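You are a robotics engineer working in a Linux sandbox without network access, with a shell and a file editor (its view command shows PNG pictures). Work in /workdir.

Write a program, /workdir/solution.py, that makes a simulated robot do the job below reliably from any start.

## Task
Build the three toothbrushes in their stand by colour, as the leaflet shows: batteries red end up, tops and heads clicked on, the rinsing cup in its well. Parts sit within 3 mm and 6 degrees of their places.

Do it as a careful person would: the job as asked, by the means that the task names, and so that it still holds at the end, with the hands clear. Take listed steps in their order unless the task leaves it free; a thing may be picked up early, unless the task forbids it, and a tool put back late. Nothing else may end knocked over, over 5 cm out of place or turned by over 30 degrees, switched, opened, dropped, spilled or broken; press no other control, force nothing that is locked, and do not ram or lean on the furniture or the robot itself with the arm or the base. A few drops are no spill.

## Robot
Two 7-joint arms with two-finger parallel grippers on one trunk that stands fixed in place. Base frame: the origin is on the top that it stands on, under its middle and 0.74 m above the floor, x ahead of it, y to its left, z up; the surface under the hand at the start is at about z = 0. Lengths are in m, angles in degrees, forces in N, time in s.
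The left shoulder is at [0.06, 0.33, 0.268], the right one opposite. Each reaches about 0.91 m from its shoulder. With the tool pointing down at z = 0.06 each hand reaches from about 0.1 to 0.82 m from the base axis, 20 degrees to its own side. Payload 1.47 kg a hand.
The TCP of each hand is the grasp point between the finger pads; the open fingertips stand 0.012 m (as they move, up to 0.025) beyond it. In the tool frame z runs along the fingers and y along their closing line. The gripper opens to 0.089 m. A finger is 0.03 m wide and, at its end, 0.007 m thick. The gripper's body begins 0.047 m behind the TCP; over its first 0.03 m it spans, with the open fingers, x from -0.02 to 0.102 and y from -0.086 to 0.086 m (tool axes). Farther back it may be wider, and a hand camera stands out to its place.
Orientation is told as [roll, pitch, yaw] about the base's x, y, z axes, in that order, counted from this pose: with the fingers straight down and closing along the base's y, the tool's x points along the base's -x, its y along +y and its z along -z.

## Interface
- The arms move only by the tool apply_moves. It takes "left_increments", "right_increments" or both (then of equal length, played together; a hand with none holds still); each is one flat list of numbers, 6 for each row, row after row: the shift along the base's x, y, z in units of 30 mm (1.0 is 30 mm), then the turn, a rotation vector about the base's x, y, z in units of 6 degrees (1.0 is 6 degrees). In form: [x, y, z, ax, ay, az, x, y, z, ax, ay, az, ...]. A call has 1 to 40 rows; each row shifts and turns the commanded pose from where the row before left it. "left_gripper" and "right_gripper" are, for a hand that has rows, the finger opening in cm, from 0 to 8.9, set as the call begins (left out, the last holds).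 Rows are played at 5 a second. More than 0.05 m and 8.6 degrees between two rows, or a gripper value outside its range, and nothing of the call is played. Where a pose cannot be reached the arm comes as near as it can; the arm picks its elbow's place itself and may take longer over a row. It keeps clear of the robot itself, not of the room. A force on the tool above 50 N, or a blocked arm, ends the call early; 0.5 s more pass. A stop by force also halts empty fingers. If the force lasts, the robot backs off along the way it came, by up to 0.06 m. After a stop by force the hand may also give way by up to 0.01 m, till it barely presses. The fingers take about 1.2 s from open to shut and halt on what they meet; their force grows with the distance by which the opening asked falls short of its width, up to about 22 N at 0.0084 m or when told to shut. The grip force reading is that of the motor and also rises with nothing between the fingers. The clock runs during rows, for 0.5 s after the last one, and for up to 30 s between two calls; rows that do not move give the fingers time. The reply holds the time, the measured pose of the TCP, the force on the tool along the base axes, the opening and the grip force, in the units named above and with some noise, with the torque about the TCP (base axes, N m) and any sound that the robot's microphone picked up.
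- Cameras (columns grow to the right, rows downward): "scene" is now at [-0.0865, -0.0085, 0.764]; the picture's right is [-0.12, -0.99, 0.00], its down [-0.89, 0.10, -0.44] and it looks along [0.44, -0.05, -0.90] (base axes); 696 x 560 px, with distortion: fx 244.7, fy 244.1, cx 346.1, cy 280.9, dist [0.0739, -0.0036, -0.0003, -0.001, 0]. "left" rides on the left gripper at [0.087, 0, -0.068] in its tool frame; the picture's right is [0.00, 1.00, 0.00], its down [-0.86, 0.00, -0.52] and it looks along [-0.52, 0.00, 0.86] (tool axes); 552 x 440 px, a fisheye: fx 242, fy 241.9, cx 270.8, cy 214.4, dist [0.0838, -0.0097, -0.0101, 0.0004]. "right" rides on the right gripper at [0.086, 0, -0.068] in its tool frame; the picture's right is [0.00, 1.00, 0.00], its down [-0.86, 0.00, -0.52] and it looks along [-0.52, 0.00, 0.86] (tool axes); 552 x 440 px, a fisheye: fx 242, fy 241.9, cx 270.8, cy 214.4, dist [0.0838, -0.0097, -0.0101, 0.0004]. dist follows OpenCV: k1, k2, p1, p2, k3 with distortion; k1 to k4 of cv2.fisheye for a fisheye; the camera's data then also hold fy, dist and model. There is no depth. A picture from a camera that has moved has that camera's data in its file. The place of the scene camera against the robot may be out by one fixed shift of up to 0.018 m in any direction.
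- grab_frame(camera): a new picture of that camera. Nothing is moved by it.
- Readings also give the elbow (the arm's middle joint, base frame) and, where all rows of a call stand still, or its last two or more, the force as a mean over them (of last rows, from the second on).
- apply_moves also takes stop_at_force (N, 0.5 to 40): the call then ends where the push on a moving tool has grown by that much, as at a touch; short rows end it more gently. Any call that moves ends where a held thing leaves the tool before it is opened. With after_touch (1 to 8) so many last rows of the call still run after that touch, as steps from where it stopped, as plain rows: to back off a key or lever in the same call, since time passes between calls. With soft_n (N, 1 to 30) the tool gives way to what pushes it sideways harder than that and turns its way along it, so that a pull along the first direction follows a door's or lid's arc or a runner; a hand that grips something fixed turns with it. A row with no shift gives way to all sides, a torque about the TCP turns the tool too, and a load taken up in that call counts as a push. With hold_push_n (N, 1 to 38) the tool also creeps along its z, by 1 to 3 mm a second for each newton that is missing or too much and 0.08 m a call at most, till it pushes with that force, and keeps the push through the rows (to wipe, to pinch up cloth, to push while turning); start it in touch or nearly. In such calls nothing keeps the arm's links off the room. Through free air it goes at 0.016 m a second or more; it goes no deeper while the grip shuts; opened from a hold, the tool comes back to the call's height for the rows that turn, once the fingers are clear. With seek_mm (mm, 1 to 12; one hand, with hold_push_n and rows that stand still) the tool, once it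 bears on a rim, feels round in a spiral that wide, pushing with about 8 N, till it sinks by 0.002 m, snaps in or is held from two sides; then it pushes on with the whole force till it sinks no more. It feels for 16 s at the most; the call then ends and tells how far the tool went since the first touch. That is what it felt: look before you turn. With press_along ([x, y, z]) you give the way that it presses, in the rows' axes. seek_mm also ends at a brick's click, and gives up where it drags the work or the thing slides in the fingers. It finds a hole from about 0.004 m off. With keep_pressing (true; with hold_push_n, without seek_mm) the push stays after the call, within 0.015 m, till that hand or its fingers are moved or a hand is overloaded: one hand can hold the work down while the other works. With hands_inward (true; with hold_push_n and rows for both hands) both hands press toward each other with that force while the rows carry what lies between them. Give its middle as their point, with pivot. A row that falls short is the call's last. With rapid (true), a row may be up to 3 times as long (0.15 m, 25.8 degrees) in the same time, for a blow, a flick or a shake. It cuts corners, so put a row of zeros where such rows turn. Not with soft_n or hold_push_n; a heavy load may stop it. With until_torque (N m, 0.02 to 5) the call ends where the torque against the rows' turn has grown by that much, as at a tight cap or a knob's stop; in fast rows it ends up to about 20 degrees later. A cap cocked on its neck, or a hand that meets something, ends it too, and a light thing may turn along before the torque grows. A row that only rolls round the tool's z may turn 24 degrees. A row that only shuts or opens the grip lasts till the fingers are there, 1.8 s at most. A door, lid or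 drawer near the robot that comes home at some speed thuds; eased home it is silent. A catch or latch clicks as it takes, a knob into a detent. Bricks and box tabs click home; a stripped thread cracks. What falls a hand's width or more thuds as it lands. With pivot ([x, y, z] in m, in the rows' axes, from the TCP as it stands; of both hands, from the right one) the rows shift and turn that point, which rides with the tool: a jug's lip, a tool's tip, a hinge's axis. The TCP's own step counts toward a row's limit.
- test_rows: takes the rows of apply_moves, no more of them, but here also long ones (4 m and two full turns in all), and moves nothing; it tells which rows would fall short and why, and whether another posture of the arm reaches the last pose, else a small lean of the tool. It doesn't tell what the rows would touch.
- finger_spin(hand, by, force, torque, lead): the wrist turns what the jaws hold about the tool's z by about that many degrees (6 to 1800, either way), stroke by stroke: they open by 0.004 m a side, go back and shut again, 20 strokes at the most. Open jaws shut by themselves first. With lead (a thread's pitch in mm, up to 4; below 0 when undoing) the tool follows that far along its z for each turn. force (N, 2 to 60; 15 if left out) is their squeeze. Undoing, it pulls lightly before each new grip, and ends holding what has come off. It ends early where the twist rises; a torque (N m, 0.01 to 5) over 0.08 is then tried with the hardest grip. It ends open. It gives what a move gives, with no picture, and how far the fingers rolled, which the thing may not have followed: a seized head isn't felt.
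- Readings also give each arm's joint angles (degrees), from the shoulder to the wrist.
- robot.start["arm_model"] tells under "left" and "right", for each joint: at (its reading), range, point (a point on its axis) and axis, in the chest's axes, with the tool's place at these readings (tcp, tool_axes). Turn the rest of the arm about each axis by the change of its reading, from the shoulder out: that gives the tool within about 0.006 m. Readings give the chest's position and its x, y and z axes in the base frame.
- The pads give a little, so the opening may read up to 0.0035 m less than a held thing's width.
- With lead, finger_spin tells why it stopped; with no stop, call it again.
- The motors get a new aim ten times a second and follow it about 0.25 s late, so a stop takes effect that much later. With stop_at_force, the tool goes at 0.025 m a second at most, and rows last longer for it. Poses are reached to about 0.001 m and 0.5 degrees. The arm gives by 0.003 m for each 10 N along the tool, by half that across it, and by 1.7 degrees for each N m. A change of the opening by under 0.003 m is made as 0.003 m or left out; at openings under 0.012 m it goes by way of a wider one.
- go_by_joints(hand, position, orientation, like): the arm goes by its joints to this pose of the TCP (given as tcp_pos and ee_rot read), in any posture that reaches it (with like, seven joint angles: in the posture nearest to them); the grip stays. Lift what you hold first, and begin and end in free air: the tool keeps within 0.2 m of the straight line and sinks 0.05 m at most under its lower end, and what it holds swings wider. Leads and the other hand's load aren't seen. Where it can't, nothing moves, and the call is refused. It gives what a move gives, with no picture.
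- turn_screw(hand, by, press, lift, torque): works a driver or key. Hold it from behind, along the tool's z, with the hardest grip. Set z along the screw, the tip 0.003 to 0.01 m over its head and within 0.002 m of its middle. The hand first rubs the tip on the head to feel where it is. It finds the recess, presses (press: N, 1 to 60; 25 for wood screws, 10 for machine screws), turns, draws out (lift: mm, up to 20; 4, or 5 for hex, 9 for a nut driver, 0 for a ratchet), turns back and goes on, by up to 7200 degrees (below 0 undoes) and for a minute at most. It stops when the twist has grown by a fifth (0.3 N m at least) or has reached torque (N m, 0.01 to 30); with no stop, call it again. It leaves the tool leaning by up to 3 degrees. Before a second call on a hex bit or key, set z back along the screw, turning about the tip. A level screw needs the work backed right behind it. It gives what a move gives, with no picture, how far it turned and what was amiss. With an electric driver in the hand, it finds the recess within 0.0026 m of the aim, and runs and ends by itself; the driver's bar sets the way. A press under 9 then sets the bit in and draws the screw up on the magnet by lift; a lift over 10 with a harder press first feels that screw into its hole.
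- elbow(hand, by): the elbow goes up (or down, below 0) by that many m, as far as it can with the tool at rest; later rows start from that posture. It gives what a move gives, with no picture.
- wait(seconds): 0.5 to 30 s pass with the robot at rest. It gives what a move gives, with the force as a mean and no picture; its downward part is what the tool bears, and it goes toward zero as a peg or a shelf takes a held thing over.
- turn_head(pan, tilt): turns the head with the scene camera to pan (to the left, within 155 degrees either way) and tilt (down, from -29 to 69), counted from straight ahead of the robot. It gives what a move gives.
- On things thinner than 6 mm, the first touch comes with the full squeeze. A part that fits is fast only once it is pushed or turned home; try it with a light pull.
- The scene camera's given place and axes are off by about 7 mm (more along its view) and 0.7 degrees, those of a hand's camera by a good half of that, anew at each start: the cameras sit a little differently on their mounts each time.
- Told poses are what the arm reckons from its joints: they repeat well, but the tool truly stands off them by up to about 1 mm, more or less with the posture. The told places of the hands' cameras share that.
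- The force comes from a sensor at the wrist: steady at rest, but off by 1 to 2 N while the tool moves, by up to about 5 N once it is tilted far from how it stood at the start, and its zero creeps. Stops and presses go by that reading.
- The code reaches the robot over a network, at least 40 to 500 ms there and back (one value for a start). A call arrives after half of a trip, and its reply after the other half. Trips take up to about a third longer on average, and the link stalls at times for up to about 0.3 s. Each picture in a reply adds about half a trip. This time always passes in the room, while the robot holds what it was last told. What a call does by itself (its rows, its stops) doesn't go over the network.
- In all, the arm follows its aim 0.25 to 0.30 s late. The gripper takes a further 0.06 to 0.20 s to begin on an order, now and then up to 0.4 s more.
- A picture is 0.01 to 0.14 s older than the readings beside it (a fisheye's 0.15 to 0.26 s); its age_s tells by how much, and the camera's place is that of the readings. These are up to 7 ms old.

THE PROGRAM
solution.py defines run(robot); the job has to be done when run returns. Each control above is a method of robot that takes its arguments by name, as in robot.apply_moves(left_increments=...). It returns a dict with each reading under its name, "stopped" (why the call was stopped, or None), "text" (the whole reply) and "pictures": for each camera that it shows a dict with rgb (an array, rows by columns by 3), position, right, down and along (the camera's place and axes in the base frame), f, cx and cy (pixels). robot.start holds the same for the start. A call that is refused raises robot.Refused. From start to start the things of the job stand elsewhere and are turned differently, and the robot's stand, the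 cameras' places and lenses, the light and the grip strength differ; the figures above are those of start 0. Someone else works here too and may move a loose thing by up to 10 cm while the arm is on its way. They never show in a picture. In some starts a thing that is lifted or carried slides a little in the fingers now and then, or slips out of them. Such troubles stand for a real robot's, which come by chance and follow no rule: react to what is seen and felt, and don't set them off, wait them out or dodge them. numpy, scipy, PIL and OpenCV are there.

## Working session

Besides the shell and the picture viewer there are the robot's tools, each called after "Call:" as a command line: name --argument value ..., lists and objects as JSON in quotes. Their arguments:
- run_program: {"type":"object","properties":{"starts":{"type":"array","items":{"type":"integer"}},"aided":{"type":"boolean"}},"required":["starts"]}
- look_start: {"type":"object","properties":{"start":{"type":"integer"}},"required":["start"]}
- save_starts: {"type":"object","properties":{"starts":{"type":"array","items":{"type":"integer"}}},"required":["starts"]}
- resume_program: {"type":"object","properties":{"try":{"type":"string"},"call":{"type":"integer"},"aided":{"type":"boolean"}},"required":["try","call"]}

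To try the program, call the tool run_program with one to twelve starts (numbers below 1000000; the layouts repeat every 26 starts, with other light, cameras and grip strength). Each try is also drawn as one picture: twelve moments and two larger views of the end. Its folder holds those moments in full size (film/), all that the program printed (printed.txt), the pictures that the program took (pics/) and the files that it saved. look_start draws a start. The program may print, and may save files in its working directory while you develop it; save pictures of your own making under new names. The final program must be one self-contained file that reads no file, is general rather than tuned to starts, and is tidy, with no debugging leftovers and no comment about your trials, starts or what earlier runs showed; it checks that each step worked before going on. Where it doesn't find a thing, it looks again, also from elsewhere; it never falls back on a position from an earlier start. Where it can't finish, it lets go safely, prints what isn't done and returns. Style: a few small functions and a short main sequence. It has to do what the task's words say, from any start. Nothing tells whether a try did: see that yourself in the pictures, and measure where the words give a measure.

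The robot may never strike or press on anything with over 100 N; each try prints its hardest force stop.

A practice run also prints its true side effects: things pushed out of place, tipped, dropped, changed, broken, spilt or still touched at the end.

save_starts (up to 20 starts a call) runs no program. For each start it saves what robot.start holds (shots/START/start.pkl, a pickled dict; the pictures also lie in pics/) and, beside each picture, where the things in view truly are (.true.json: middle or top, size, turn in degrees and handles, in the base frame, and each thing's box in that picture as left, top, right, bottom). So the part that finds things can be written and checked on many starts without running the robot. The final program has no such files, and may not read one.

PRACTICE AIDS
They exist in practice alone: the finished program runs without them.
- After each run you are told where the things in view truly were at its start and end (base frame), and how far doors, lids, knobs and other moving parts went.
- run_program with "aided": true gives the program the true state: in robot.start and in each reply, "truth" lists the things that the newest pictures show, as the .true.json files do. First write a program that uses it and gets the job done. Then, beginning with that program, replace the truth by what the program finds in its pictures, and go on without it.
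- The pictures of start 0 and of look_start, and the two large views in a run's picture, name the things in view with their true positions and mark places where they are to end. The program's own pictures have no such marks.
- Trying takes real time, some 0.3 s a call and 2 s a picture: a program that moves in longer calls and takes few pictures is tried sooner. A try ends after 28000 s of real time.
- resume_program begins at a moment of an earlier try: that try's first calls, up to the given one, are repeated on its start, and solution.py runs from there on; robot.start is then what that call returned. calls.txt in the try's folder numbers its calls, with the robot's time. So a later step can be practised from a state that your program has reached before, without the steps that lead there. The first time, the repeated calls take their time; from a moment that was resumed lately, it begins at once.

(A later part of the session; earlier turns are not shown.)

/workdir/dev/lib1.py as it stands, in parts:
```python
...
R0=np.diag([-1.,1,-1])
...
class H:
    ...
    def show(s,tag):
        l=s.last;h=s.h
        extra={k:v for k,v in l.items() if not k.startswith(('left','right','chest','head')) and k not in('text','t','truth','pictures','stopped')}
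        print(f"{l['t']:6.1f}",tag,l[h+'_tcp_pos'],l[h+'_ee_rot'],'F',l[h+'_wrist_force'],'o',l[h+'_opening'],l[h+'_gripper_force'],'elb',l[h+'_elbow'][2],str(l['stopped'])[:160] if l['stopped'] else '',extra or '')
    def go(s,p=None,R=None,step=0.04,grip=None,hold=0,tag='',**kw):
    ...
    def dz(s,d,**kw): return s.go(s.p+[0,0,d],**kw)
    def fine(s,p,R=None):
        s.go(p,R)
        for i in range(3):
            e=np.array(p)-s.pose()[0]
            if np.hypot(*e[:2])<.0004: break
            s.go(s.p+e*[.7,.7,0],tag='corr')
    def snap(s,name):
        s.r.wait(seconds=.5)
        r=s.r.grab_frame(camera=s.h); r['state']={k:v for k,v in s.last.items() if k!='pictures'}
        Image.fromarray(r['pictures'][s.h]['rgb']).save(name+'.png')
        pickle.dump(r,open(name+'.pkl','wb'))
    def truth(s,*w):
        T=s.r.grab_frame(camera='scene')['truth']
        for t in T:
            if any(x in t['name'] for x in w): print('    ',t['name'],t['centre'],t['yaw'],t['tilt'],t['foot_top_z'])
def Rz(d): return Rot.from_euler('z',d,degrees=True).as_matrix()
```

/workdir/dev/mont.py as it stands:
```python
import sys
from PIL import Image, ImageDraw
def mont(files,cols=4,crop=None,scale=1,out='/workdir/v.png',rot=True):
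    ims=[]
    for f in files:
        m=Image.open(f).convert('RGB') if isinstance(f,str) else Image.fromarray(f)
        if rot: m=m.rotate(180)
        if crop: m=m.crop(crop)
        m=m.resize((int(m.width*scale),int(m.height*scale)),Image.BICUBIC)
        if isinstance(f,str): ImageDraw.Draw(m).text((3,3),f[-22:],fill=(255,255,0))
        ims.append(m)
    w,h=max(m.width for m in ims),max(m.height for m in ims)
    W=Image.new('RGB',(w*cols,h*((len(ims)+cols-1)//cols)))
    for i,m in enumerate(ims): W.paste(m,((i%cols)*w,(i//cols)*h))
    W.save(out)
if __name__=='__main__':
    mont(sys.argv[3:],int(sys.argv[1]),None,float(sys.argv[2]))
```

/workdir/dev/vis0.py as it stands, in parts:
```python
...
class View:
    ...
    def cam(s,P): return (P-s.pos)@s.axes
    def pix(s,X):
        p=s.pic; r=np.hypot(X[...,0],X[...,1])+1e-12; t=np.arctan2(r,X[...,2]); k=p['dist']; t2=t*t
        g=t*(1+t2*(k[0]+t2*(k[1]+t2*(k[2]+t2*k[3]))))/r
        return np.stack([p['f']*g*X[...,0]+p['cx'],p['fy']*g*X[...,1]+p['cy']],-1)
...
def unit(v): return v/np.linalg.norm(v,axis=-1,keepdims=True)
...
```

View /workdir/v.png

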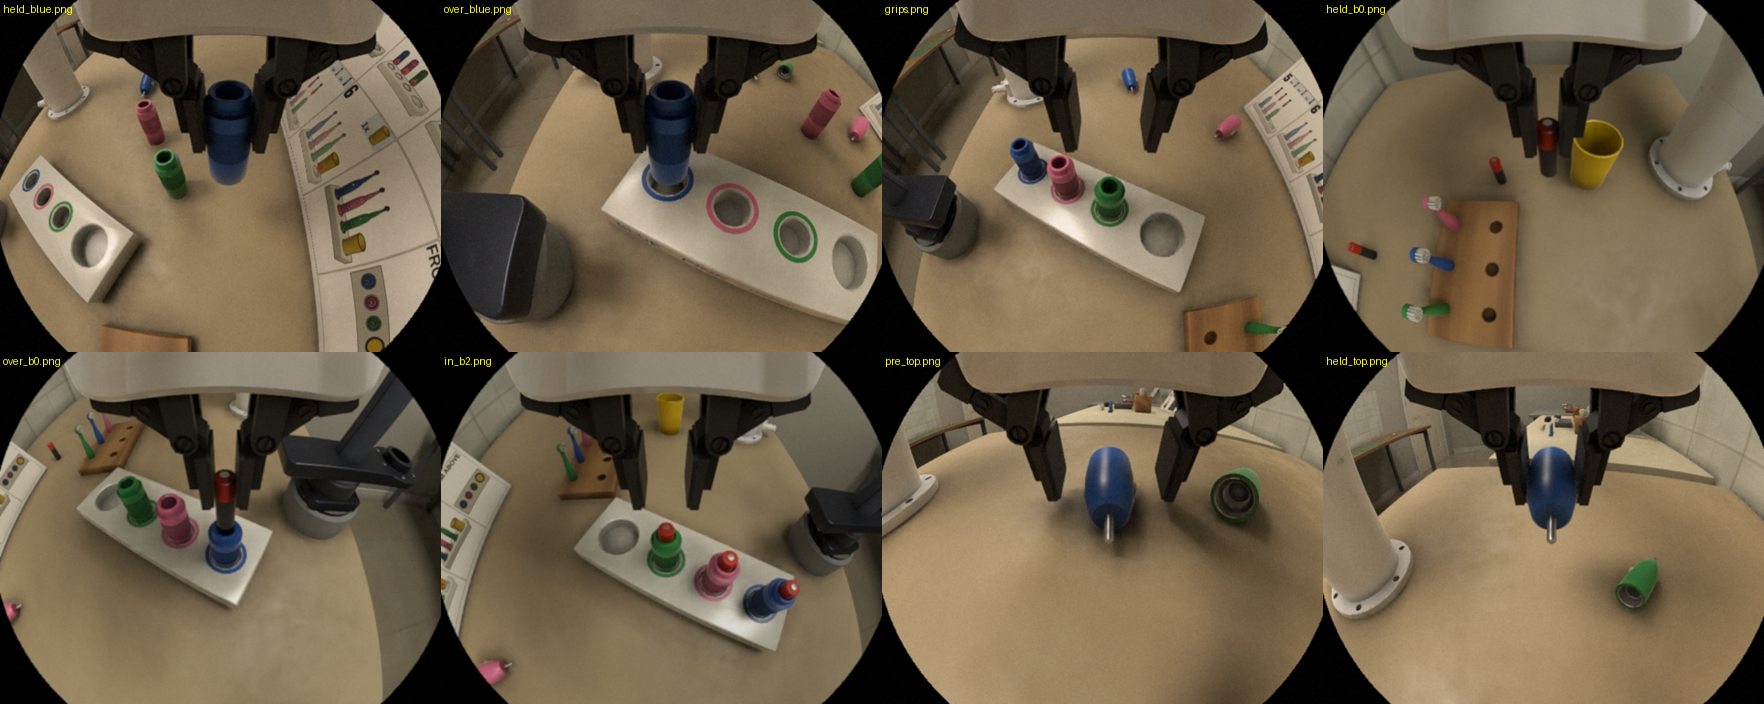

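```bash
cd /workdir; sed -i "s/if not k.startswith(('left','right','chest','head'))/if not k.startswith(('left','right','chest','head','stopped'))/; s/\[:160\]/[:75]/" dev/lib1.py; grep -n "down" runs/006_start0/printed.txt | cut -c1-130; tail -12 runs/006_start0/calls.txt; cat dev/lib1.py > solution.py; cat >> solution.py <<'E'
def tool(yaw,pitch): return Rz(yaw)@Rot.from_euler('y',pitch,degrees=True).as_matrix()@R0
def run(robot):
    L,R=H(robot,'left'),H(robot,'right')
    S=Rz(-27.7); wells=[np.array([.217,.039,0])+S[:,0]*x for x in(-.0945,-.0346,.0253)]
    G=tool(90,90-20+4.3); spot=np.array([.30,.27,0]); tcp=spot+[0,0,.021]-G[:,2]*.018
    L.go(tcp+[0,0,.09],G); print(L.last['left_joint angles'],L.last['left_elbow']); L.dz(-.075); 
    R.go([.42,.05,.2],tool(0,0)); R.go([.40,.15,.13],tool(90,-45),grip=8.9); R.snap('side_a')
    L.dz(-.03,step=.003,stop_at_force=3,tag='setdown'); R.snap('side_b'); L.go(grip=6,hold=4); L.truth('blue motor'); L.dz(.08); L.truth('blue motor')
    L.go([.33,.3,.2],tool(90,0))
    for g in (8.9,5.8,3,0):
        L.go(grip=g,hold=5); R.go([.33,.15,.18],tool(90,-90+31)); R.snap(f'front{g}')
    L.go(R=tool(180,0),grip=3); R.snap('hside')
    L.go(R=tool(270,0),grip=5.8); R.snap('hback')
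    R.go([.35,-.1,.25],tool(0,0));R.go([.35,-.35,.25])
    L.go([.30,.27,.12],tool(180,0),grip=5); L.snap('uptop')
E
```

```text
12:  24.3 down [0.133, 0.0829, 0.0744] [0.3, 0.2, 89.9] F [-0.3, 0.0, 0.9] o 0.0291 21.6 elb 0.5491 stopped in row 10 (left hand):
30:  51.4 down [0.1877, 0.055, 0.0931] [-0.2, -0.1, 90.1] F [-1.0, 0.1, 0.1] o 0.0301 22.3 elb 0.5571 stopped in row 5 (left hand)
53:  80.1 down [0.2423, 0.0268, 0.0943] [0.0, -0.2, 90.0] F [-0.1, -0.2, 0.5] o 0.0301 21.4 elb 0.5631 stopped in row 5 (left hand
79: 121.7 down [0.1332, 0.0835, 0.109] [-0.1, 0.3, -89.9] F [-0.4, -0.1, 0.2] o 0.0141 22.4 elb 0.5601 stopped in row 12 (right ha
94: 149.6 down [0.1878, 0.0559, 0.1095] [0.1, -0.1, -90.0] F [-0.4, -0.1, 0.5] o 0.0141 22.3 elb 0.562 stopped in row 12 (right ha
109: 174.3 down [0.243, 0.0276, 0.1436] [-0.2, -0.1, -90.1] F [0.0, 0.1, 0.0] o 0.0141 22.1 elb 0.565 stopped in row 4 (right hand
126 209.1 s apply_moves
127 210.3 s wait
128 210.6 s grab_frame
129 211.2 s grab_frame
130 211.6 s test_rows
131 211.8 s test_rows
132 212.1 s test_rows
133 212.4 s test_rows
134 212.7 s test_rows
135 212.9 s test_rows
136 213.2 s test_rows
137 213.5 s test_rows
```

```bash
cd /workdir; sed -i "s/L.go(\[.33,.3,.2\],tool(90,0))/L.go([.33,.34,.12],tool(90,0))/; s/R.go(\[.33,.15,.18\],tool(90,-90+31))/R.go([.33,.14,.2],tool(90,-90+31))/" solution.py
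```

```text
(no output)
```

Call:
resume_program --try "runs/006_start0" --call 126 --aided true

```text
start 0: the program ran to its end; ended at 279 s after 41 calls; force stops 0; side effects: none; picture: runs/007_start0/film.png
truly, at the start (base frame, m): toothbrush stand middle [0.217, 0.034, 0.015], turned -28.0 degrees; rinsing cup middle [0.231, -0.31, 0.041], turned 156.0 degrees; blue brush grip middle [0.46, 0.051, 0.037], turned 73.0 degrees; battery middle [0.287, -0.246, 0.025], turned -157.0 degrees; pink brush grip middle [0.343, 0.182, 0.037], turned 94.0 degrees; battery middle [0.354, -0.301, 0.025], turned 146.0 degrees; green brush grip middle [0.393, 0.086, 0.037], turned 117.0 degrees; battery middle [0.543, -0.172, 0.025], turned 138.0 degrees; blue motor top middle [0.285, 0.333, 0.014], turned -86.0 degrees; blue brush head middle [0.4, -0.176, 0.054], turned -89.0 degrees; pink motor top middle [0.457, 0.188, 0.014], turned -146.0 degrees; pink brush head middle [0.4, -0.226, 0.054], turned -89.0 degrees; green motor top middle [0.382, 0.363, 0.014], turned 50.0 degrees; green brush head middle [0.399, -0.126, 0.054], turned -89.0 degrees; parts block middle [0.373, -0.177, 0.016], turned -89.0 degrees; leaflet middle [0.653, 0.074, 0.133], turned -89.0 degrees
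truly, at the end (base frame, m): toothbrush stand middle [0.217, 0.034, 0.015], turned -28.0 degrees; rinsing cup middle [0.231, -0.31, 0.041], turned 156.0 degrees; blue brush grip middle [0.133, 0.083, 0.047], turned 73.0 degrees; battery middle [0.133, 0.083, 0.071], turned -157.0 degrees; pink brush grip middle [0.186, 0.055, 0.047], turned 95.0 degrees; battery middle [0.186, 0.054, 0.071], turned 145.0 degrees; green brush grip middle [0.239, 0.026, 0.047], turned 124.0 degrees; battery middle [0.239, 0.026, 0.071], turned 144.0 degrees; blue motor top middle [0.299, 0.271, 0.037], turned 92.0 degrees; blue brush head middle [0.4, -0.176, 0.054], turned -89.0 degrees; pink motor top middle [0.457, 0.188, 0.014], turned -146.0 degrees; pink brush head middle [0.4, -0.226, 0.054], turned -89.0 degrees; green motor top middle [0.382, 0.363, 0.014], turned 50.0 degrees; green brush head middle [0.399, -0.126, 0.054], turned -89.0 degrees; parts block middle [0.373, -0.177, 0.016], turned -89.0 degrees; leaflet middle [0.653, 0.074, 0.133], turned -89.0 degrees
 212.3 go [0.3, 0.2866, 0.1155] [-0.6, 74.1, 89.6] F [0.2, 0.3, -0.6] o 0.0301 21.9 elb 0.2271  
[41.9, -94.7, -108.8, 155.0, -34.6, 71.3, -88.5] [-0.123, 0.5609, 0.2271]
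 213.5 go [0.3004, 0.2871, 0.0408] [-0.6, 74.2, 89.6] F [-0.1, 0.2, -0.5] o 0.0301 21.8 elb 0.213  
 217.5 go [0.4201, 0.0494, 0.2003] [0.0, 0.3, 0.1] F [0.3, -0.1, -0.5] o 0.0248 0.2 elb 0.544  
 222.0 go [0.4006, 0.1483, 0.13] [1.0, -44.5, 88.0] F [0.3, 0.5, -0.7] o 0.0888 0.0 elb 0.3449  
 225.7 setdown [0.3002, 0.2871, 0.0303] [-0.4, 74.0, 89.8] F [0.3, 0.2, -0.2] o 0.0301 22.0 elb 0.2121 stopped in row 5 (left hand): the force on the tool changed by as much as w 
 229.9 go [0.3002, 0.2871, 0.0303] [-0.5, 74.0, 89.8] F [0.6, 0.0, -0.4] o 0.0605 0.1 elb 0.2121  
     blue motor top [0.299, 0.271, 0.037] 92.0 0 [0.0, 0.074]
 231.7 go [0.3, 0.2869, 0.111] [-0.4, 73.8, 89.9] F [0.2, -0.1, -0.3] o 0.0605 0.1 elb 0.2302  
     blue motor top [0.299, 0.271, 0.037] 92.0 0 [0.0, 0.074]
 235.7 go [0.3295, 0.3404, 0.1201] [0.1, 0.2, 89.8] F [0.2, 0.1, -0.1] o 0.0605 0.1 elb 0.4309  
 238.2 go [0.3295, 0.3404, 0.1201] [0.1, 0.2, 89.8] F [0.2, 0.3, -0.3] o 0.0888 0.0 elb 0.4309  
 240.4 go [0.3312, 0.139, 0.1997] [2.2, -58.3, 87.2] F [0.5, 0.3, -0.8] o 0.0888 0.1 elb 0.3539  
 244.8 go [0.3295, 0.3404, 0.12] [0.1, 0.2, 89.8] F [0.1, 0.2, -0.1] o 0.0579 0.1 elb 0.4309  
 245.8 go [0.3312, 0.1389, 0.1997] [2.2, -58.3, 87.3] F [0.5, 0.2, -0.8] o 0.0888 0.0 elb 0.3539  
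 250.3 go [0.3295, 0.3404, 0.12] [0.1, 0.2, 89.8] F [0.2, 0.3, -0.2] o 0.0301 0.1 elb 0.4309  
 251.3 go [0.3312, 0.1389, 0.1997] [2.2, -58.3, 87.3] F [0.5, 0.3, -0.8] o 0.0888 0.0 elb 0.3539  
 255.8 go [0.3295, 0.3404, 0.12] [0.1, 0.2, 89.8] F [0.1, 0.1, -0.2] o 0.0 18.0 elb 0.4309  
 256.8 go [0.3312, 0.1389, 0.1997] [2.2, -58.3, 87.3] F [0.5, 0.2, -0.8] o 0.0888 0.1 elb 0.3539  
 261.8 go [0.3293, 0.3402, 0.1203] [-0.1, 0.0, 180.0] F [0.2, 0.0, -0.2] o 0.0301 0.1 elb 0.4971  
 266.8 go [0.3294, 0.3405, 0.1203] [-0.1, 0.3, -90.3] F [0.0, 0.2, 0.0] o 0.0579 0.1 elb 0.53  
 272.2 go [0.351, -0.1002, 0.2496] [-0.5, 0.5, -1.3] F [-0.2, 0.4, -0.6] o 0.0888 0.1 elb 0.4848  
 274.4 go [0.3508, -0.3509, 0.2499] [-0.1, 0.4, -1.3] F [-0.3, 0.1, 0.2] o 0.0888 0.0 elb 0.366  
 277.6 go [0.2995, 0.2704, 0.1201] [0.2, 0.2, 179.8] F [0.1, 0.6, 0.0] o 0.0499 0.1 elb 0.493
```

```bash
cd /workdir/runs/007*; pwd; python3 ../../dev/mont.py 3 1 side_a.png side_b.png front8.9.png front5.8.png front3.png front0.png hside.png hback.png uptop.png
```

```text
/workdir/runs/007_start0
```

View /workdir/v.png

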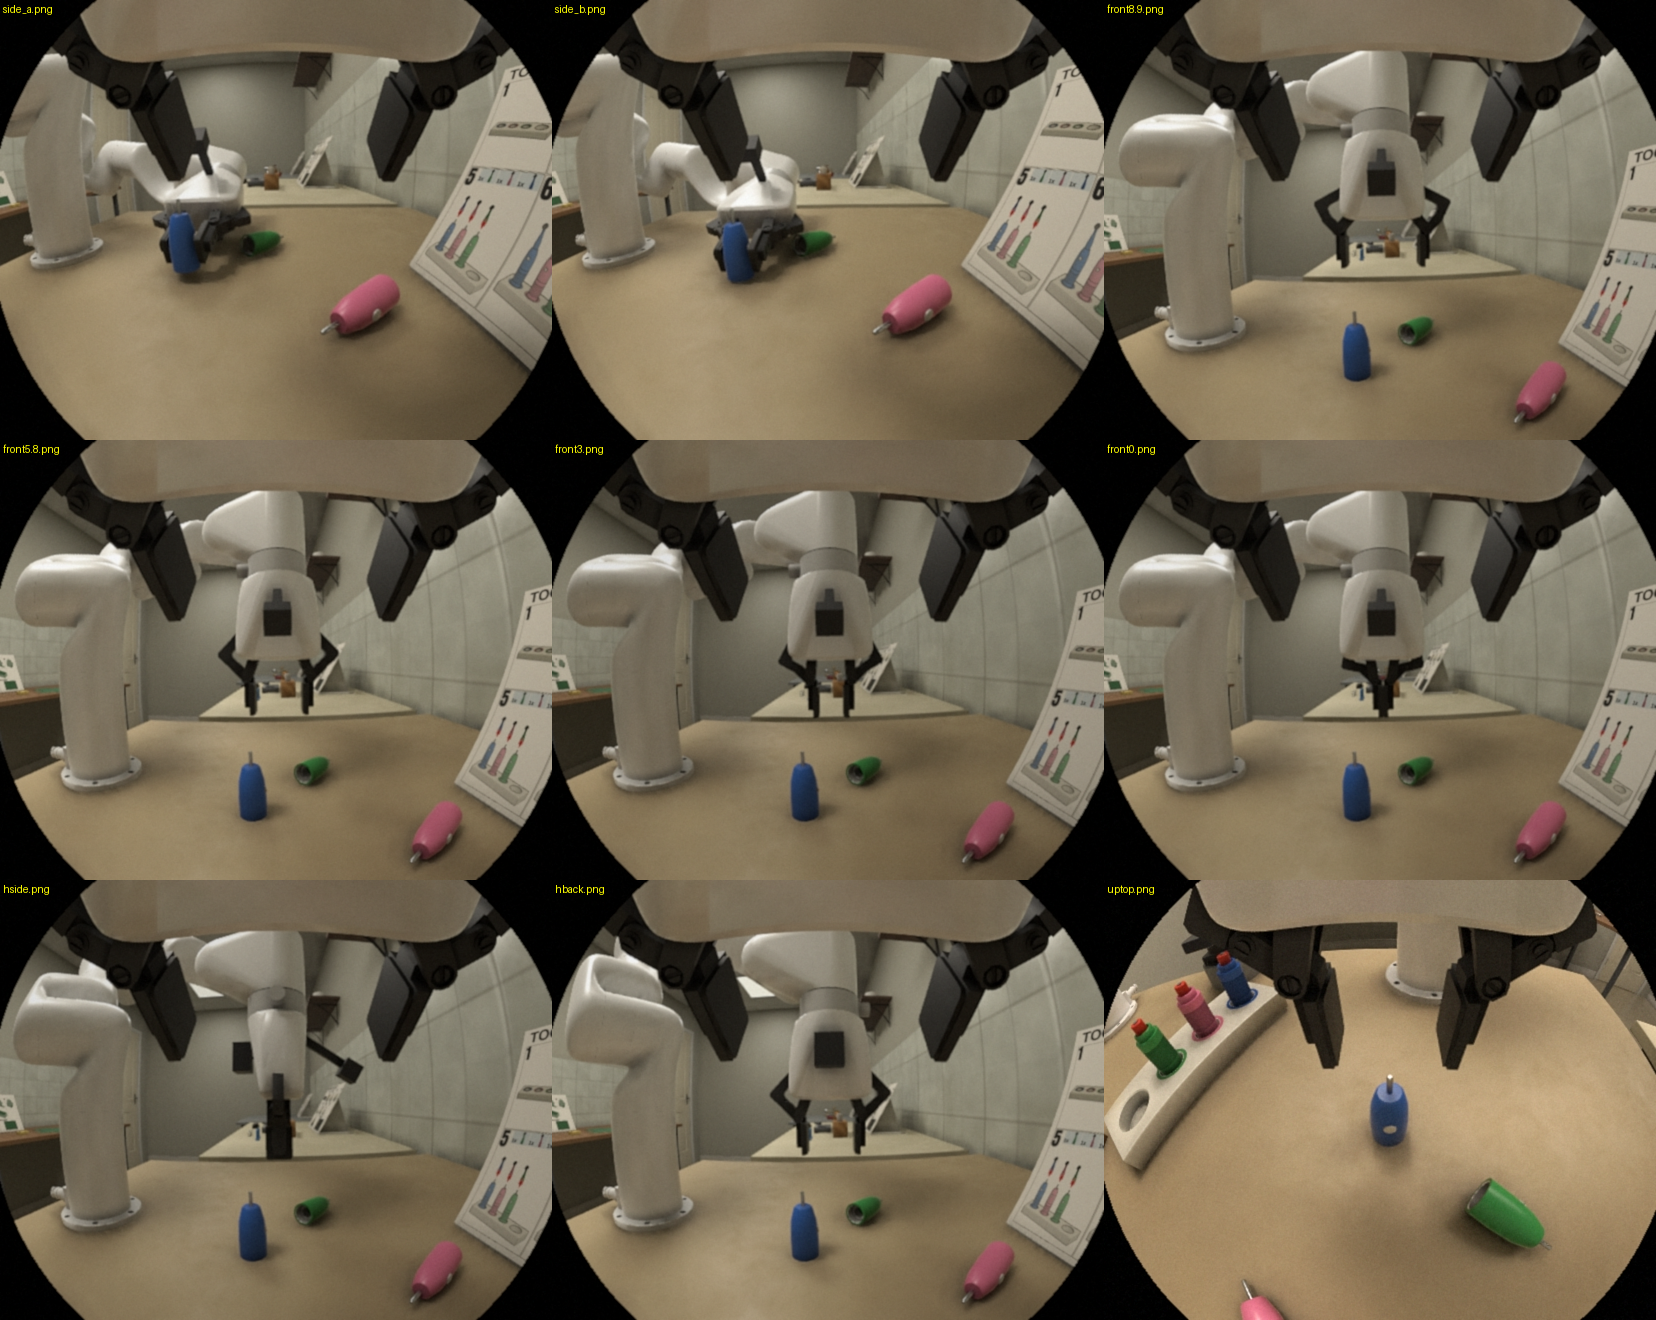

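```bash
cd /workdir/dev; cat > hand.py <<'E'
from meas import *
def ortho2(v,o,ex,ey,xr,yr,s=3):
    xs=np.arange(xr[0]*s,xr[1]*s)/s/1000; ys=np.arange(yr[1]*s,yr[0]*s,-1)/s/1000
    P=np.array(o)+xs[None,:,None]*ex+ys[:,None,None]*ey
    im=np.clip(cv2.remap(v.rgb,v.pix(v.cam(P)).astype(np.float32),None,cv2.INTER_CUBIC)*255*1.2,0,255).astype(np.uint8)
    for x in range(xr[0],xr[1],10):
        for y in range(yr[0],yr[1],10): cv2.circle(im,((x-xr[0])*s,(yr[1]-y)*s),2 if x%50==0 and y%50==0 else 1,(255,0,0) if x%50 or y%50 else (0,255,255),-1)
    return im
X,Z=np.array([1.,0,0]),np.array([0,0,1.])
mont([ortho2(L(n,'right','007'),[.3295,.3404,.12],X,Z,(-100,120),(-40,230)) for n in('front8.9','hback','front3','front0','hside')]+[ortho2(L('front0','right','007'),[.06,.33,.0],unit(np.array([.29,.27,0])),Z,(-110,110),(-10,260))],3,rot=False)
E
python3 hand.py; cd ..; tail -3 runs/007_start0/calls.txt;  cat dev/lib1.py > solution.py; cat >> solution.py <<'E'
def tool(yaw,pitch=0): return Rz(yaw)@Rot.from_euler('y',pitch,degrees=True).as_matrix()@R0
def run(robot):
    L,R=H(robot,'left'),H(robot,'right')
    S=Rz(-27.7); wells=[np.array([.217,.039,0])+S[:,0]*x for x in(-.0945,-.0346,.0253)]
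    L.go([.2993,.2707,.12],tool(182)); L.fine([.2993,.2707,.045]); L.go(grip=0,hold=3,tag='shut'); L.dz(.12); L.snap('held_top'); L.truth('blue motor')
    w=wells[0]
    L.go([.22,.12,.17],tool(62.3)); L.go(w+[0,0,.17]); L.fine(w+[0,0,.15]); L.snap('over_top')
    L.dz(-.04,step=.004,stop_at_force=3,tag='down'); L.truth('blue')
    for f in (5,8,12,16,20,25):
        L.go(hold=6,hold_push_n=f,tag=f'push{f}'); L.truth('blue motor')
    L.go(grip=4.2,hold=3); L.dz(.08); L.truth('blue'); L.snap('top_on'); L.go([.3,.3,.22]); L.go([.3,.5,.25])
    print('== head')
    g=[.4028,-.176]
    R.go([*g,.13],tool(1),grip=3); R.fine([*g,.062]); R.snap('pre_head'); R.go(grip=0,hold=3,tag='shut'); R.dz(.03,step=.01); R.dz(.13); R.snap('held_head'); R.truth('blue brush head')
    R.go([.25,0,.22],tool(0)); R.go(w+[0,0,.22],tool(62.3)); R.fine(w+[0,0,.20]); R.snap('over_head'); print(R.last['right_joint angles'])
    R.dz(-.04,step=.004,stop_at_force=2,tag='down'); R.truth('blue')
    for f in (4,7,10,14,18):
        R.go(hold=6,hold_push_n=f,tag=f'push{f}'); R.truth('blue brush head')
    R.snap('head_in'); R.go(grip=2.6,hold=3); R.dz(.07); R.truth('blue'); R.snap('head_on')
    print('== cup')
    R.go([.3,-.1,.25],tool(0)); g=[.2316,-.31]
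    R.go([*g,.2],tool(-120),grip=7.5); R.fine([*g,.078]); R.go(grip=5.3,hold=5,tag='shut'); R.dz(.08); R.snap('held_cup'); R.truth('cup')
    w=np.array([.217,.039,0])+S[:,0]*.0935
    R.go(w+[0,0,.16],tool(-207.7)); R.fine(w+[0,0,.125]); R.snap('over_cup')
    R.dz(-.04,step=.004,stop_at_force=3,tag='down'); R.truth('cup')
    R.go(grip=7,hold=3); R.dz(.15); R.truth('cup','blue'); R.snap('cup_in')
E
```

```text
165 277.6 s apply_moves
166 278.9 s wait
167 279.2 s grab_frame
```

View /workdir/v.png

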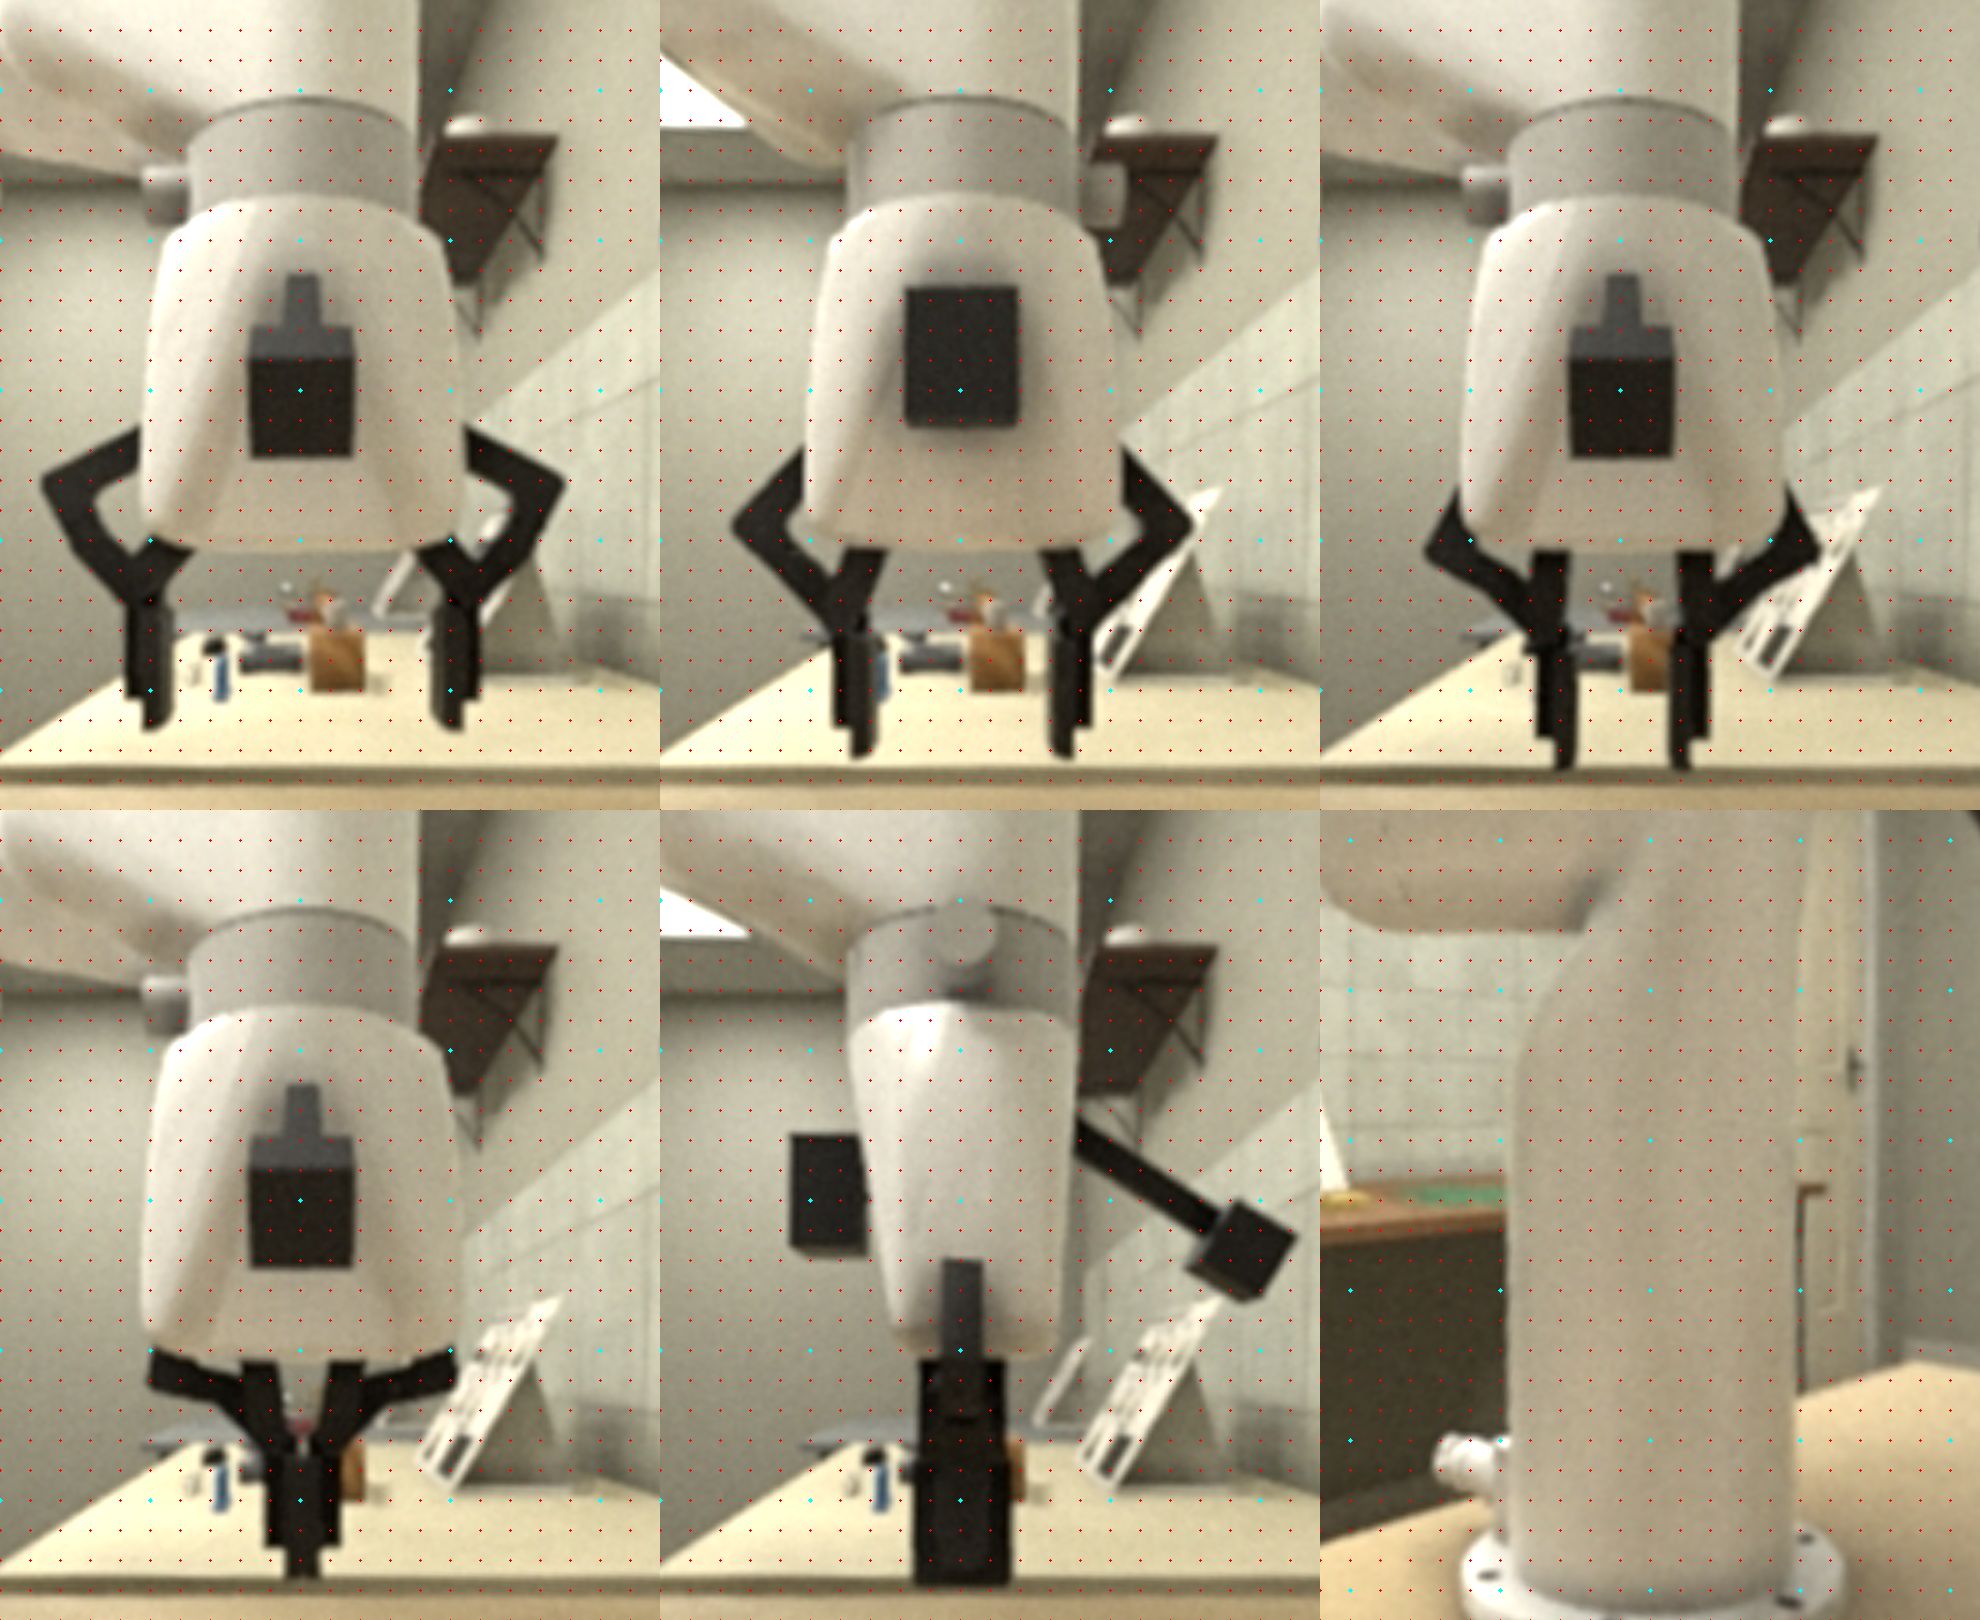

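Call:
resume_program --try "runs/007_start0" --call 165 --aided true

```text
start 0: the program ran to its end; ended at 411 s after 98 calls; force stops 0; side effects: none; picture: runs/008_start0/film.png
truly, at the start (base frame, m): toothbrush stand middle [0.217, 0.034, 0.015], turned -28.0 degrees; rinsing cup middle [0.231, -0.31, 0.041], turned 156.0 degrees; blue brush grip middle [0.46, 0.051, 0.037], turned 73.0 degrees; battery middle [0.287, -0.246, 0.025], turned -157.0 degrees; pink brush grip middle [0.343, 0.182, 0.037], turned 94.0 degrees; battery middle [0.354, -0.301, 0.025], turned 146.0 degrees; green brush grip middle [0.393, 0.086, 0.037], turned 117.0 degrees; battery middle [0.543, -0.172, 0.025], turned 138.0 degrees; blue motor top middle [0.285, 0.333, 0.014], turned -86.0 degrees; blue brush head middle [0.4, -0.176, 0.054], turned -89.0 degrees; pink motor top middle [0.457, 0.188, 0.014], turned -146.0 degrees; pink brush head middle [0.4, -0.226, 0.054], turned -89.0 degrees; green motor top middle [0.382, 0.363, 0.014], turned 50.0 degrees; green brush head middle [0.399, -0.126, 0.054], turned -89.0 degrees; parts block middle [0.373, -0.177, 0.016], turned -89.0 degrees; leaflet middle [0.653, 0.074, 0.133], turned -89.0 degrees
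truly, at the end (base frame, m): toothbrush stand middle [0.217, 0.034, 0.015], turned -28.0 degrees; rinsing cup middle [0.231, -0.31, 0.041], turned 156.0 degrees; blue brush grip middle [0.132, 0.083, 0.047], turned 75.0 degrees; pink brush grip middle [0.186, 0.055, 0.047], turned 95.0 degrees; battery middle [0.186, 0.054, 0.071], turned 145.0 degrees; green brush grip middle [0.239, 0.026, 0.047], turned 124.0 degrees; battery middle [0.239, 0.026, 0.071], turned 144.0 degrees; blue motor top middle [0.132, 0.083, 0.113], turned -28.0 degrees; blue brush head middle [0.131, 0.081, 0.171], turned -28.0 degrees; pink motor top middle [0.457, 0.188, 0.014], turned -146.0 degrees; pink brush head middle [0.4, -0.226, 0.054], turned -89.0 degrees; green motor top middle [0.382, 0.363, 0.014], turned 50.0 degrees; green brush head middle [0.399, -0.126, 0.054], turned -89.0 degrees; parts block middle [0.373, -0.177, 0.016], turned -89.0 degrees; leaflet middle [0.653, 0.074, 0.133], turned -89.0 degrees
082, 0.17] -28.0 0 [0.134, 0.207]
 367.7 push18 [0.1326, 0.0854, 0.1777] [0.2, -0.4, 62.5] F [-0.2, -0.7, 18.0] o 0.0131 22.2 elb 0.481  
     blue brush head [0.131, 0.082, 0.17] -28.0 0 [0.134, 0.207]
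 372.8 go [0.1325, 0.0851, 0.178] [0.2, -0.4, 62.4] F [-0.7, 0.0, -0.2] o 0.0259 0.0 elb 0.481  
 374.2 go [0.1328, 0.0828, 0.2396] [0.1, 0.0, 62.5] F [0.1, 0.1, -0.4] o 0.0259 0.1 elb 0.4881  
     blue brush grip [0.132, 0.083, 0.047] 75.0 0 [0.01, 0.084]
     blue motor top [0.132, 0.083, 0.113] -28.0 0 [0.076, 0.15]
     blue brush head [0.131, 0.081, 0.171] -28.0 0 [0.134, 0.207]
== cup
 378.8 go [0.2995, -0.1033, 0.2417] [0.2, 0.4, -0.4] F [-0.5, -0.2, -0.3] o 0.0259 0.1 elb 0.445  
 382.6 go [0.2308, -0.3131, 0.1922] [0.0, 0.3, -120.2] F [-0.2, 0.3, -0.5] o 0.0744 0.1 elb 0.3462  
 384.8 go [0.2304, -0.3122, 0.1105] [-0.1, 0.2, -120.1] F [-0.2, 0.2, -0.1] o 0.0744 0.1 elb 0.4209  
 385.8 corr [0.2318, -0.3112, 0.1108] [0.0, 0.2, -120.1] F [-0.1, -0.2, 0.0] o 0.0744 0.0 elb 0.4229  
 386.8 corr [0.2319, -0.3104, 0.1107] [0.1, 0.3, -120.0] F [-0.1, -0.4, -0.4] o 0.0744 0.2 elb 0.4211  
 387.8 corr [0.2312, -0.3095, 0.1104] [0.1, 0.2, -120.0] F [0.4, -0.3, 0.0] o 0.0744 0.0 elb 0.4211  
 390.2 shut [0.2315, -0.31, 0.1105] [0.0, 0.2, -120.1] F [-0.1, -0.1, -0.1] o 0.0525 0.1 elb 0.4211  
 391.5 go [0.2314, -0.3094, 0.191] [0.0, 0.6, -120.1] F [-0.1, 0.1, -0.6] o 0.0525 0.0 elb 0.3838  
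     rinsing cup [0.231, -0.31, 0.041] 156.0 0 [0.0, 0.082]
 397.0 go [0.2993, -0.0072, 0.1926] [-0.1, 0.3, 152.2] F [-0.2, -0.1, -0.1] o 0.0525 0.1 elb 0.564  
 398.0 go [0.2999, -0.0078, 0.1576] [-0.1, 0.3, 152.2] F [-0.4, -0.2, -0.2] o 0.0525 0.1 elb 0.5639  
 399.0 corr [0.2991, -0.0055, 0.1578] [-0.2, 0.3, 152.3] F [-0.1, -0.2, -0.4] o 0.0525 0.1 elb 0.564  
 400.0 corr [0.3001, -0.0045, 0.1576] [-0.2, 0.3, 152.3] F [-0.8, 0.0, -0.2] o 0.0525 0.0 elb 0.5638  
 404.8 down [0.3003, -0.0045, 0.1182] [-0.1, 0.3, 152.3] F [-0.1, 0.1, -0.4] o 0.0525 0.0 elb 0.5629  
     rinsing cup [0.231, -0.31, 0.041] 156.0 0 [0.0, 0.082]
 407.2 go [0.3003, -0.0045, 0.1184] [-0.2, 0.3, 152.3] F [-0.1, 0.0, -0.3] o 0.0696 0.1 elb 0.5629  
 408.9 go [0.2996, -0.0043, 0.2684] [-0.3, 0.3, 152.2] F [-0.1, -0.1, -0.7] o 0.0696 0.0 elb 0.5618  
     rinsing cup [0.231, -0.31, 0.041] 156.0 0 [0.0, 0.082]
     blue brush grip [0.132, 0.083, 0.047] 75.0 0 [0.01, 0.084]
     blue motor top [0.132, 0.083, 0.113] -28.0 0 [0.076, 0.15]
     blue brush head [0.131, 0.081, 0.171] -28.0 0 [0.134, 0.207]
```

```bash
cd /workdir/runs/008*; grep -v -E "^ *[0-9.]+ (go|corr) " printed.txt | cut -c1-200 | head -52; python3 ../../dev/mont.py 4 0.8 held_top.png over_top.png top_on.png pre_head.png held_head.png over_head.png head_in.png head_on.png held_cup.png over_cup.png cup_in.png
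```

```text
 285.1 shut [0.2995, 0.2707, 0.045] [-0.2, 0.0, -178.0] F [0.0, 0.3, 0.4] o 0.0301 21.7 elb 0.54  
     blue motor top [0.299, 0.271, 0.157] 92.0 0 [0.12, 0.194]
 303.4 down [0.1336, 0.083, 0.1224] [0.0, 0.1, 62.3] F [-0.4, 0.7, 1.2] o 0.0301 21.7 elb 0.511 stopped in row 10 (left hand): the force on the tool changed by as much as  
     blue brush grip [0.133, 0.083, 0.047] 73.0 0 [0.01, 0.084]
     blue motor top [0.134, 0.083, 0.114] -28.0 0 [0.077, 0.151]
     blue brush head [0.4, -0.176, 0.054] -89.0 0 [0.018, 0.091]
 306.1 push5 [0.1338, 0.0825, 0.1222] [0.0, 0.1, 62.3] F [-1.0, 1.3, 4.8] o 0.0301 21.3 elb 0.511  
     blue motor top [0.134, 0.082, 0.114] -28.0 0 [0.077, 0.151]
 308.7 push8 [0.1339, 0.0823, 0.1221] [0.1, 0.2, 62.3] F [-1.8, 1.6, 7.4] o 0.0301 21.9 elb 0.511  
     blue motor top [0.134, 0.082, 0.114] -28.0 0 [0.077, 0.151]
 311.3 push12 [0.1339, 0.0816, 0.1222] [0.0, 0.3, 62.4] F [-2.4, 1.9, 11.5] o 0.0301 22.0 elb 0.511  
     blue motor top [0.134, 0.082, 0.114] -28.0 0 [0.077, 0.151]
 314.0 push16 [0.1333, 0.0806, 0.1221] [0.0, 0.3, 62.4] F [-2.3, 3.1, 15.8] o 0.0301 21.8 elb 0.5119  
     blue motor top [0.133, 0.08, 0.114] -28.0 1 [0.077, 0.151]
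 316.6 push20 [0.1333, 0.0806, 0.1212] [0.2, 0.4, 62.4] F [-2.4, 4.7, 19.0] o 0.0301 21.7 elb 0.5129  {'heard': 'snap'}
     blue motor top [0.133, 0.08, 0.113] -28.0 1 [0.076, 0.15]
 319.2 push25 [0.1335, 0.0803, 0.1211] [0.3, 0.5, 62.4] F [-3.7, 5.9, 25.3] o 0.0301 22.2 elb 0.5129  
     blue motor top [0.133, 0.08, 0.113] -28.0 1 [0.075, 0.15]
     blue brush grip [0.132, 0.082, 0.047] 75.0 0 [0.01, 0.084]
     blue motor top [0.132, 0.082, 0.113] -28.0 0 [0.076, 0.15]
     blue brush head [0.4, -0.176, 0.054] -89.0 0 [0.018, 0.091]
== head
 338.6 shut [0.403, -0.1762, 0.0622] [0.1, -0.2, 1.1] F [0.0, -0.3, -0.3] o 0.0131 21.7 elb 0.3968  
     blue brush head [0.399, -0.176, 0.214] -89.0 0 [0.178, 0.251]
[-11.5, 45.6, 106.1, 126.8, -45.4, 75.0, -126.8]
 354.6 down [0.1327, 0.0835, 0.1902] [0.0, -0.1, 62.5] F [0.0, 0.5, 1.1] o 0.0131 22.4 elb 0.482 stopped in row 5 (right hand): the force on the tool changed by as much as  
     blue brush grip [0.132, 0.082, 0.047] 75.0 0 [0.01, 0.084]
     blue motor top [0.132, 0.082, 0.113] -28.0 0 [0.076, 0.15]
     blue brush head [0.131, 0.08, 0.183] -28.0 0 [0.146, 0.219]
 357.2 push4 [0.1329, 0.0832, 0.1887] [0.0, -0.2, 62.5] F [0.0, 0.7, 3.8] o 0.0131 22.0 elb 0.4819  
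     blue brush head [0.131, 0.08, 0.181] -28.0 0 [0.145, 0.218]
 359.8 push7 [0.1325, 0.0836, 0.1836] [0.0, -0.2, 62.5] F [0.0, 0.1, 5.6] o 0.0131 21.5 elb 0.482  
     blue brush head [0.131, 0.08, 0.176] -28.0 0 [0.14, 0.212]
 362.4 push10 [0.1327, 0.0847, 0.1821] [0.1, -0.2, 62.5] F [-0.5, -0.2, 10.1] o 0.0131 22.3 elb 0.4809  
     blue brush head [0.131, 0.081, 0.175] -28.0 0 [0.138, 0.211]
 365.1 push14 [0.1326, 0.0855, 0.1778] [0.1, -0.3, 62.4] F [0.0, -0.9, 14.2] o 0.0131 22.2 elb 0.481  {'heard': 'snap'}
     blue brush head [0.131, 0.082, 0.17] -28.0 0 [0.134, 0.207]
 367.7 push18 [0.1326, 0.0854, 0.1777] [0.2, -0.4, 62.5] F [-0.2, -0.7, 18.0] o 0.0131 22.2 elb 0.481  
     blue brush head [0.131, 0.082, 0.17] -28.0 0 [0.134, 0.207]
     blue brush grip [0.132, 0.083, 0.047] 75.0 0 [0.01, 0.084]
     blue motor top [0.132, 0.083, 0.113] -28.0 0 [0.076, 0.15]
     blue brush head [0.131, 0.081, 0.171] -28.0 0 [0.134, 0.207]
== cup
 390.2 shut [0.2315, -0.31, 0.1105] [0.0, 0.2, -120.1] F [-0.1, -0.1, -0.1] o 0.0525 0.1 elb 0.4211  
     rinsing cup [0.231, -0.31, 0.041] 156.0 0 [0.0, 0.082]
 404.8 down [0.3003, -0.0045, 0.1182] [-0.1, 0.3, 152.3] F [-0.1, 0.1, -0.4] o 0.0525 0.0 elb 0.5629  
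     rinsing cup [0.231, -0.31, 0.041] 156.0 0 [0.0, 0.082]
     rinsing cup [0.231, -0.31, 0.041] 156.0 0 [0.0, 0.082]
     blue brush grip [0.132, 0.083, 0.047] 75.0 0 [0.01, 0.084]
     blue motor top [0.132, 0.083, 0.113] -28.0 0 [0.076, 0.15]
     blue brush head [0.131, 0.081, 0.171] -28.0 0 [0.134, 0.207]
```

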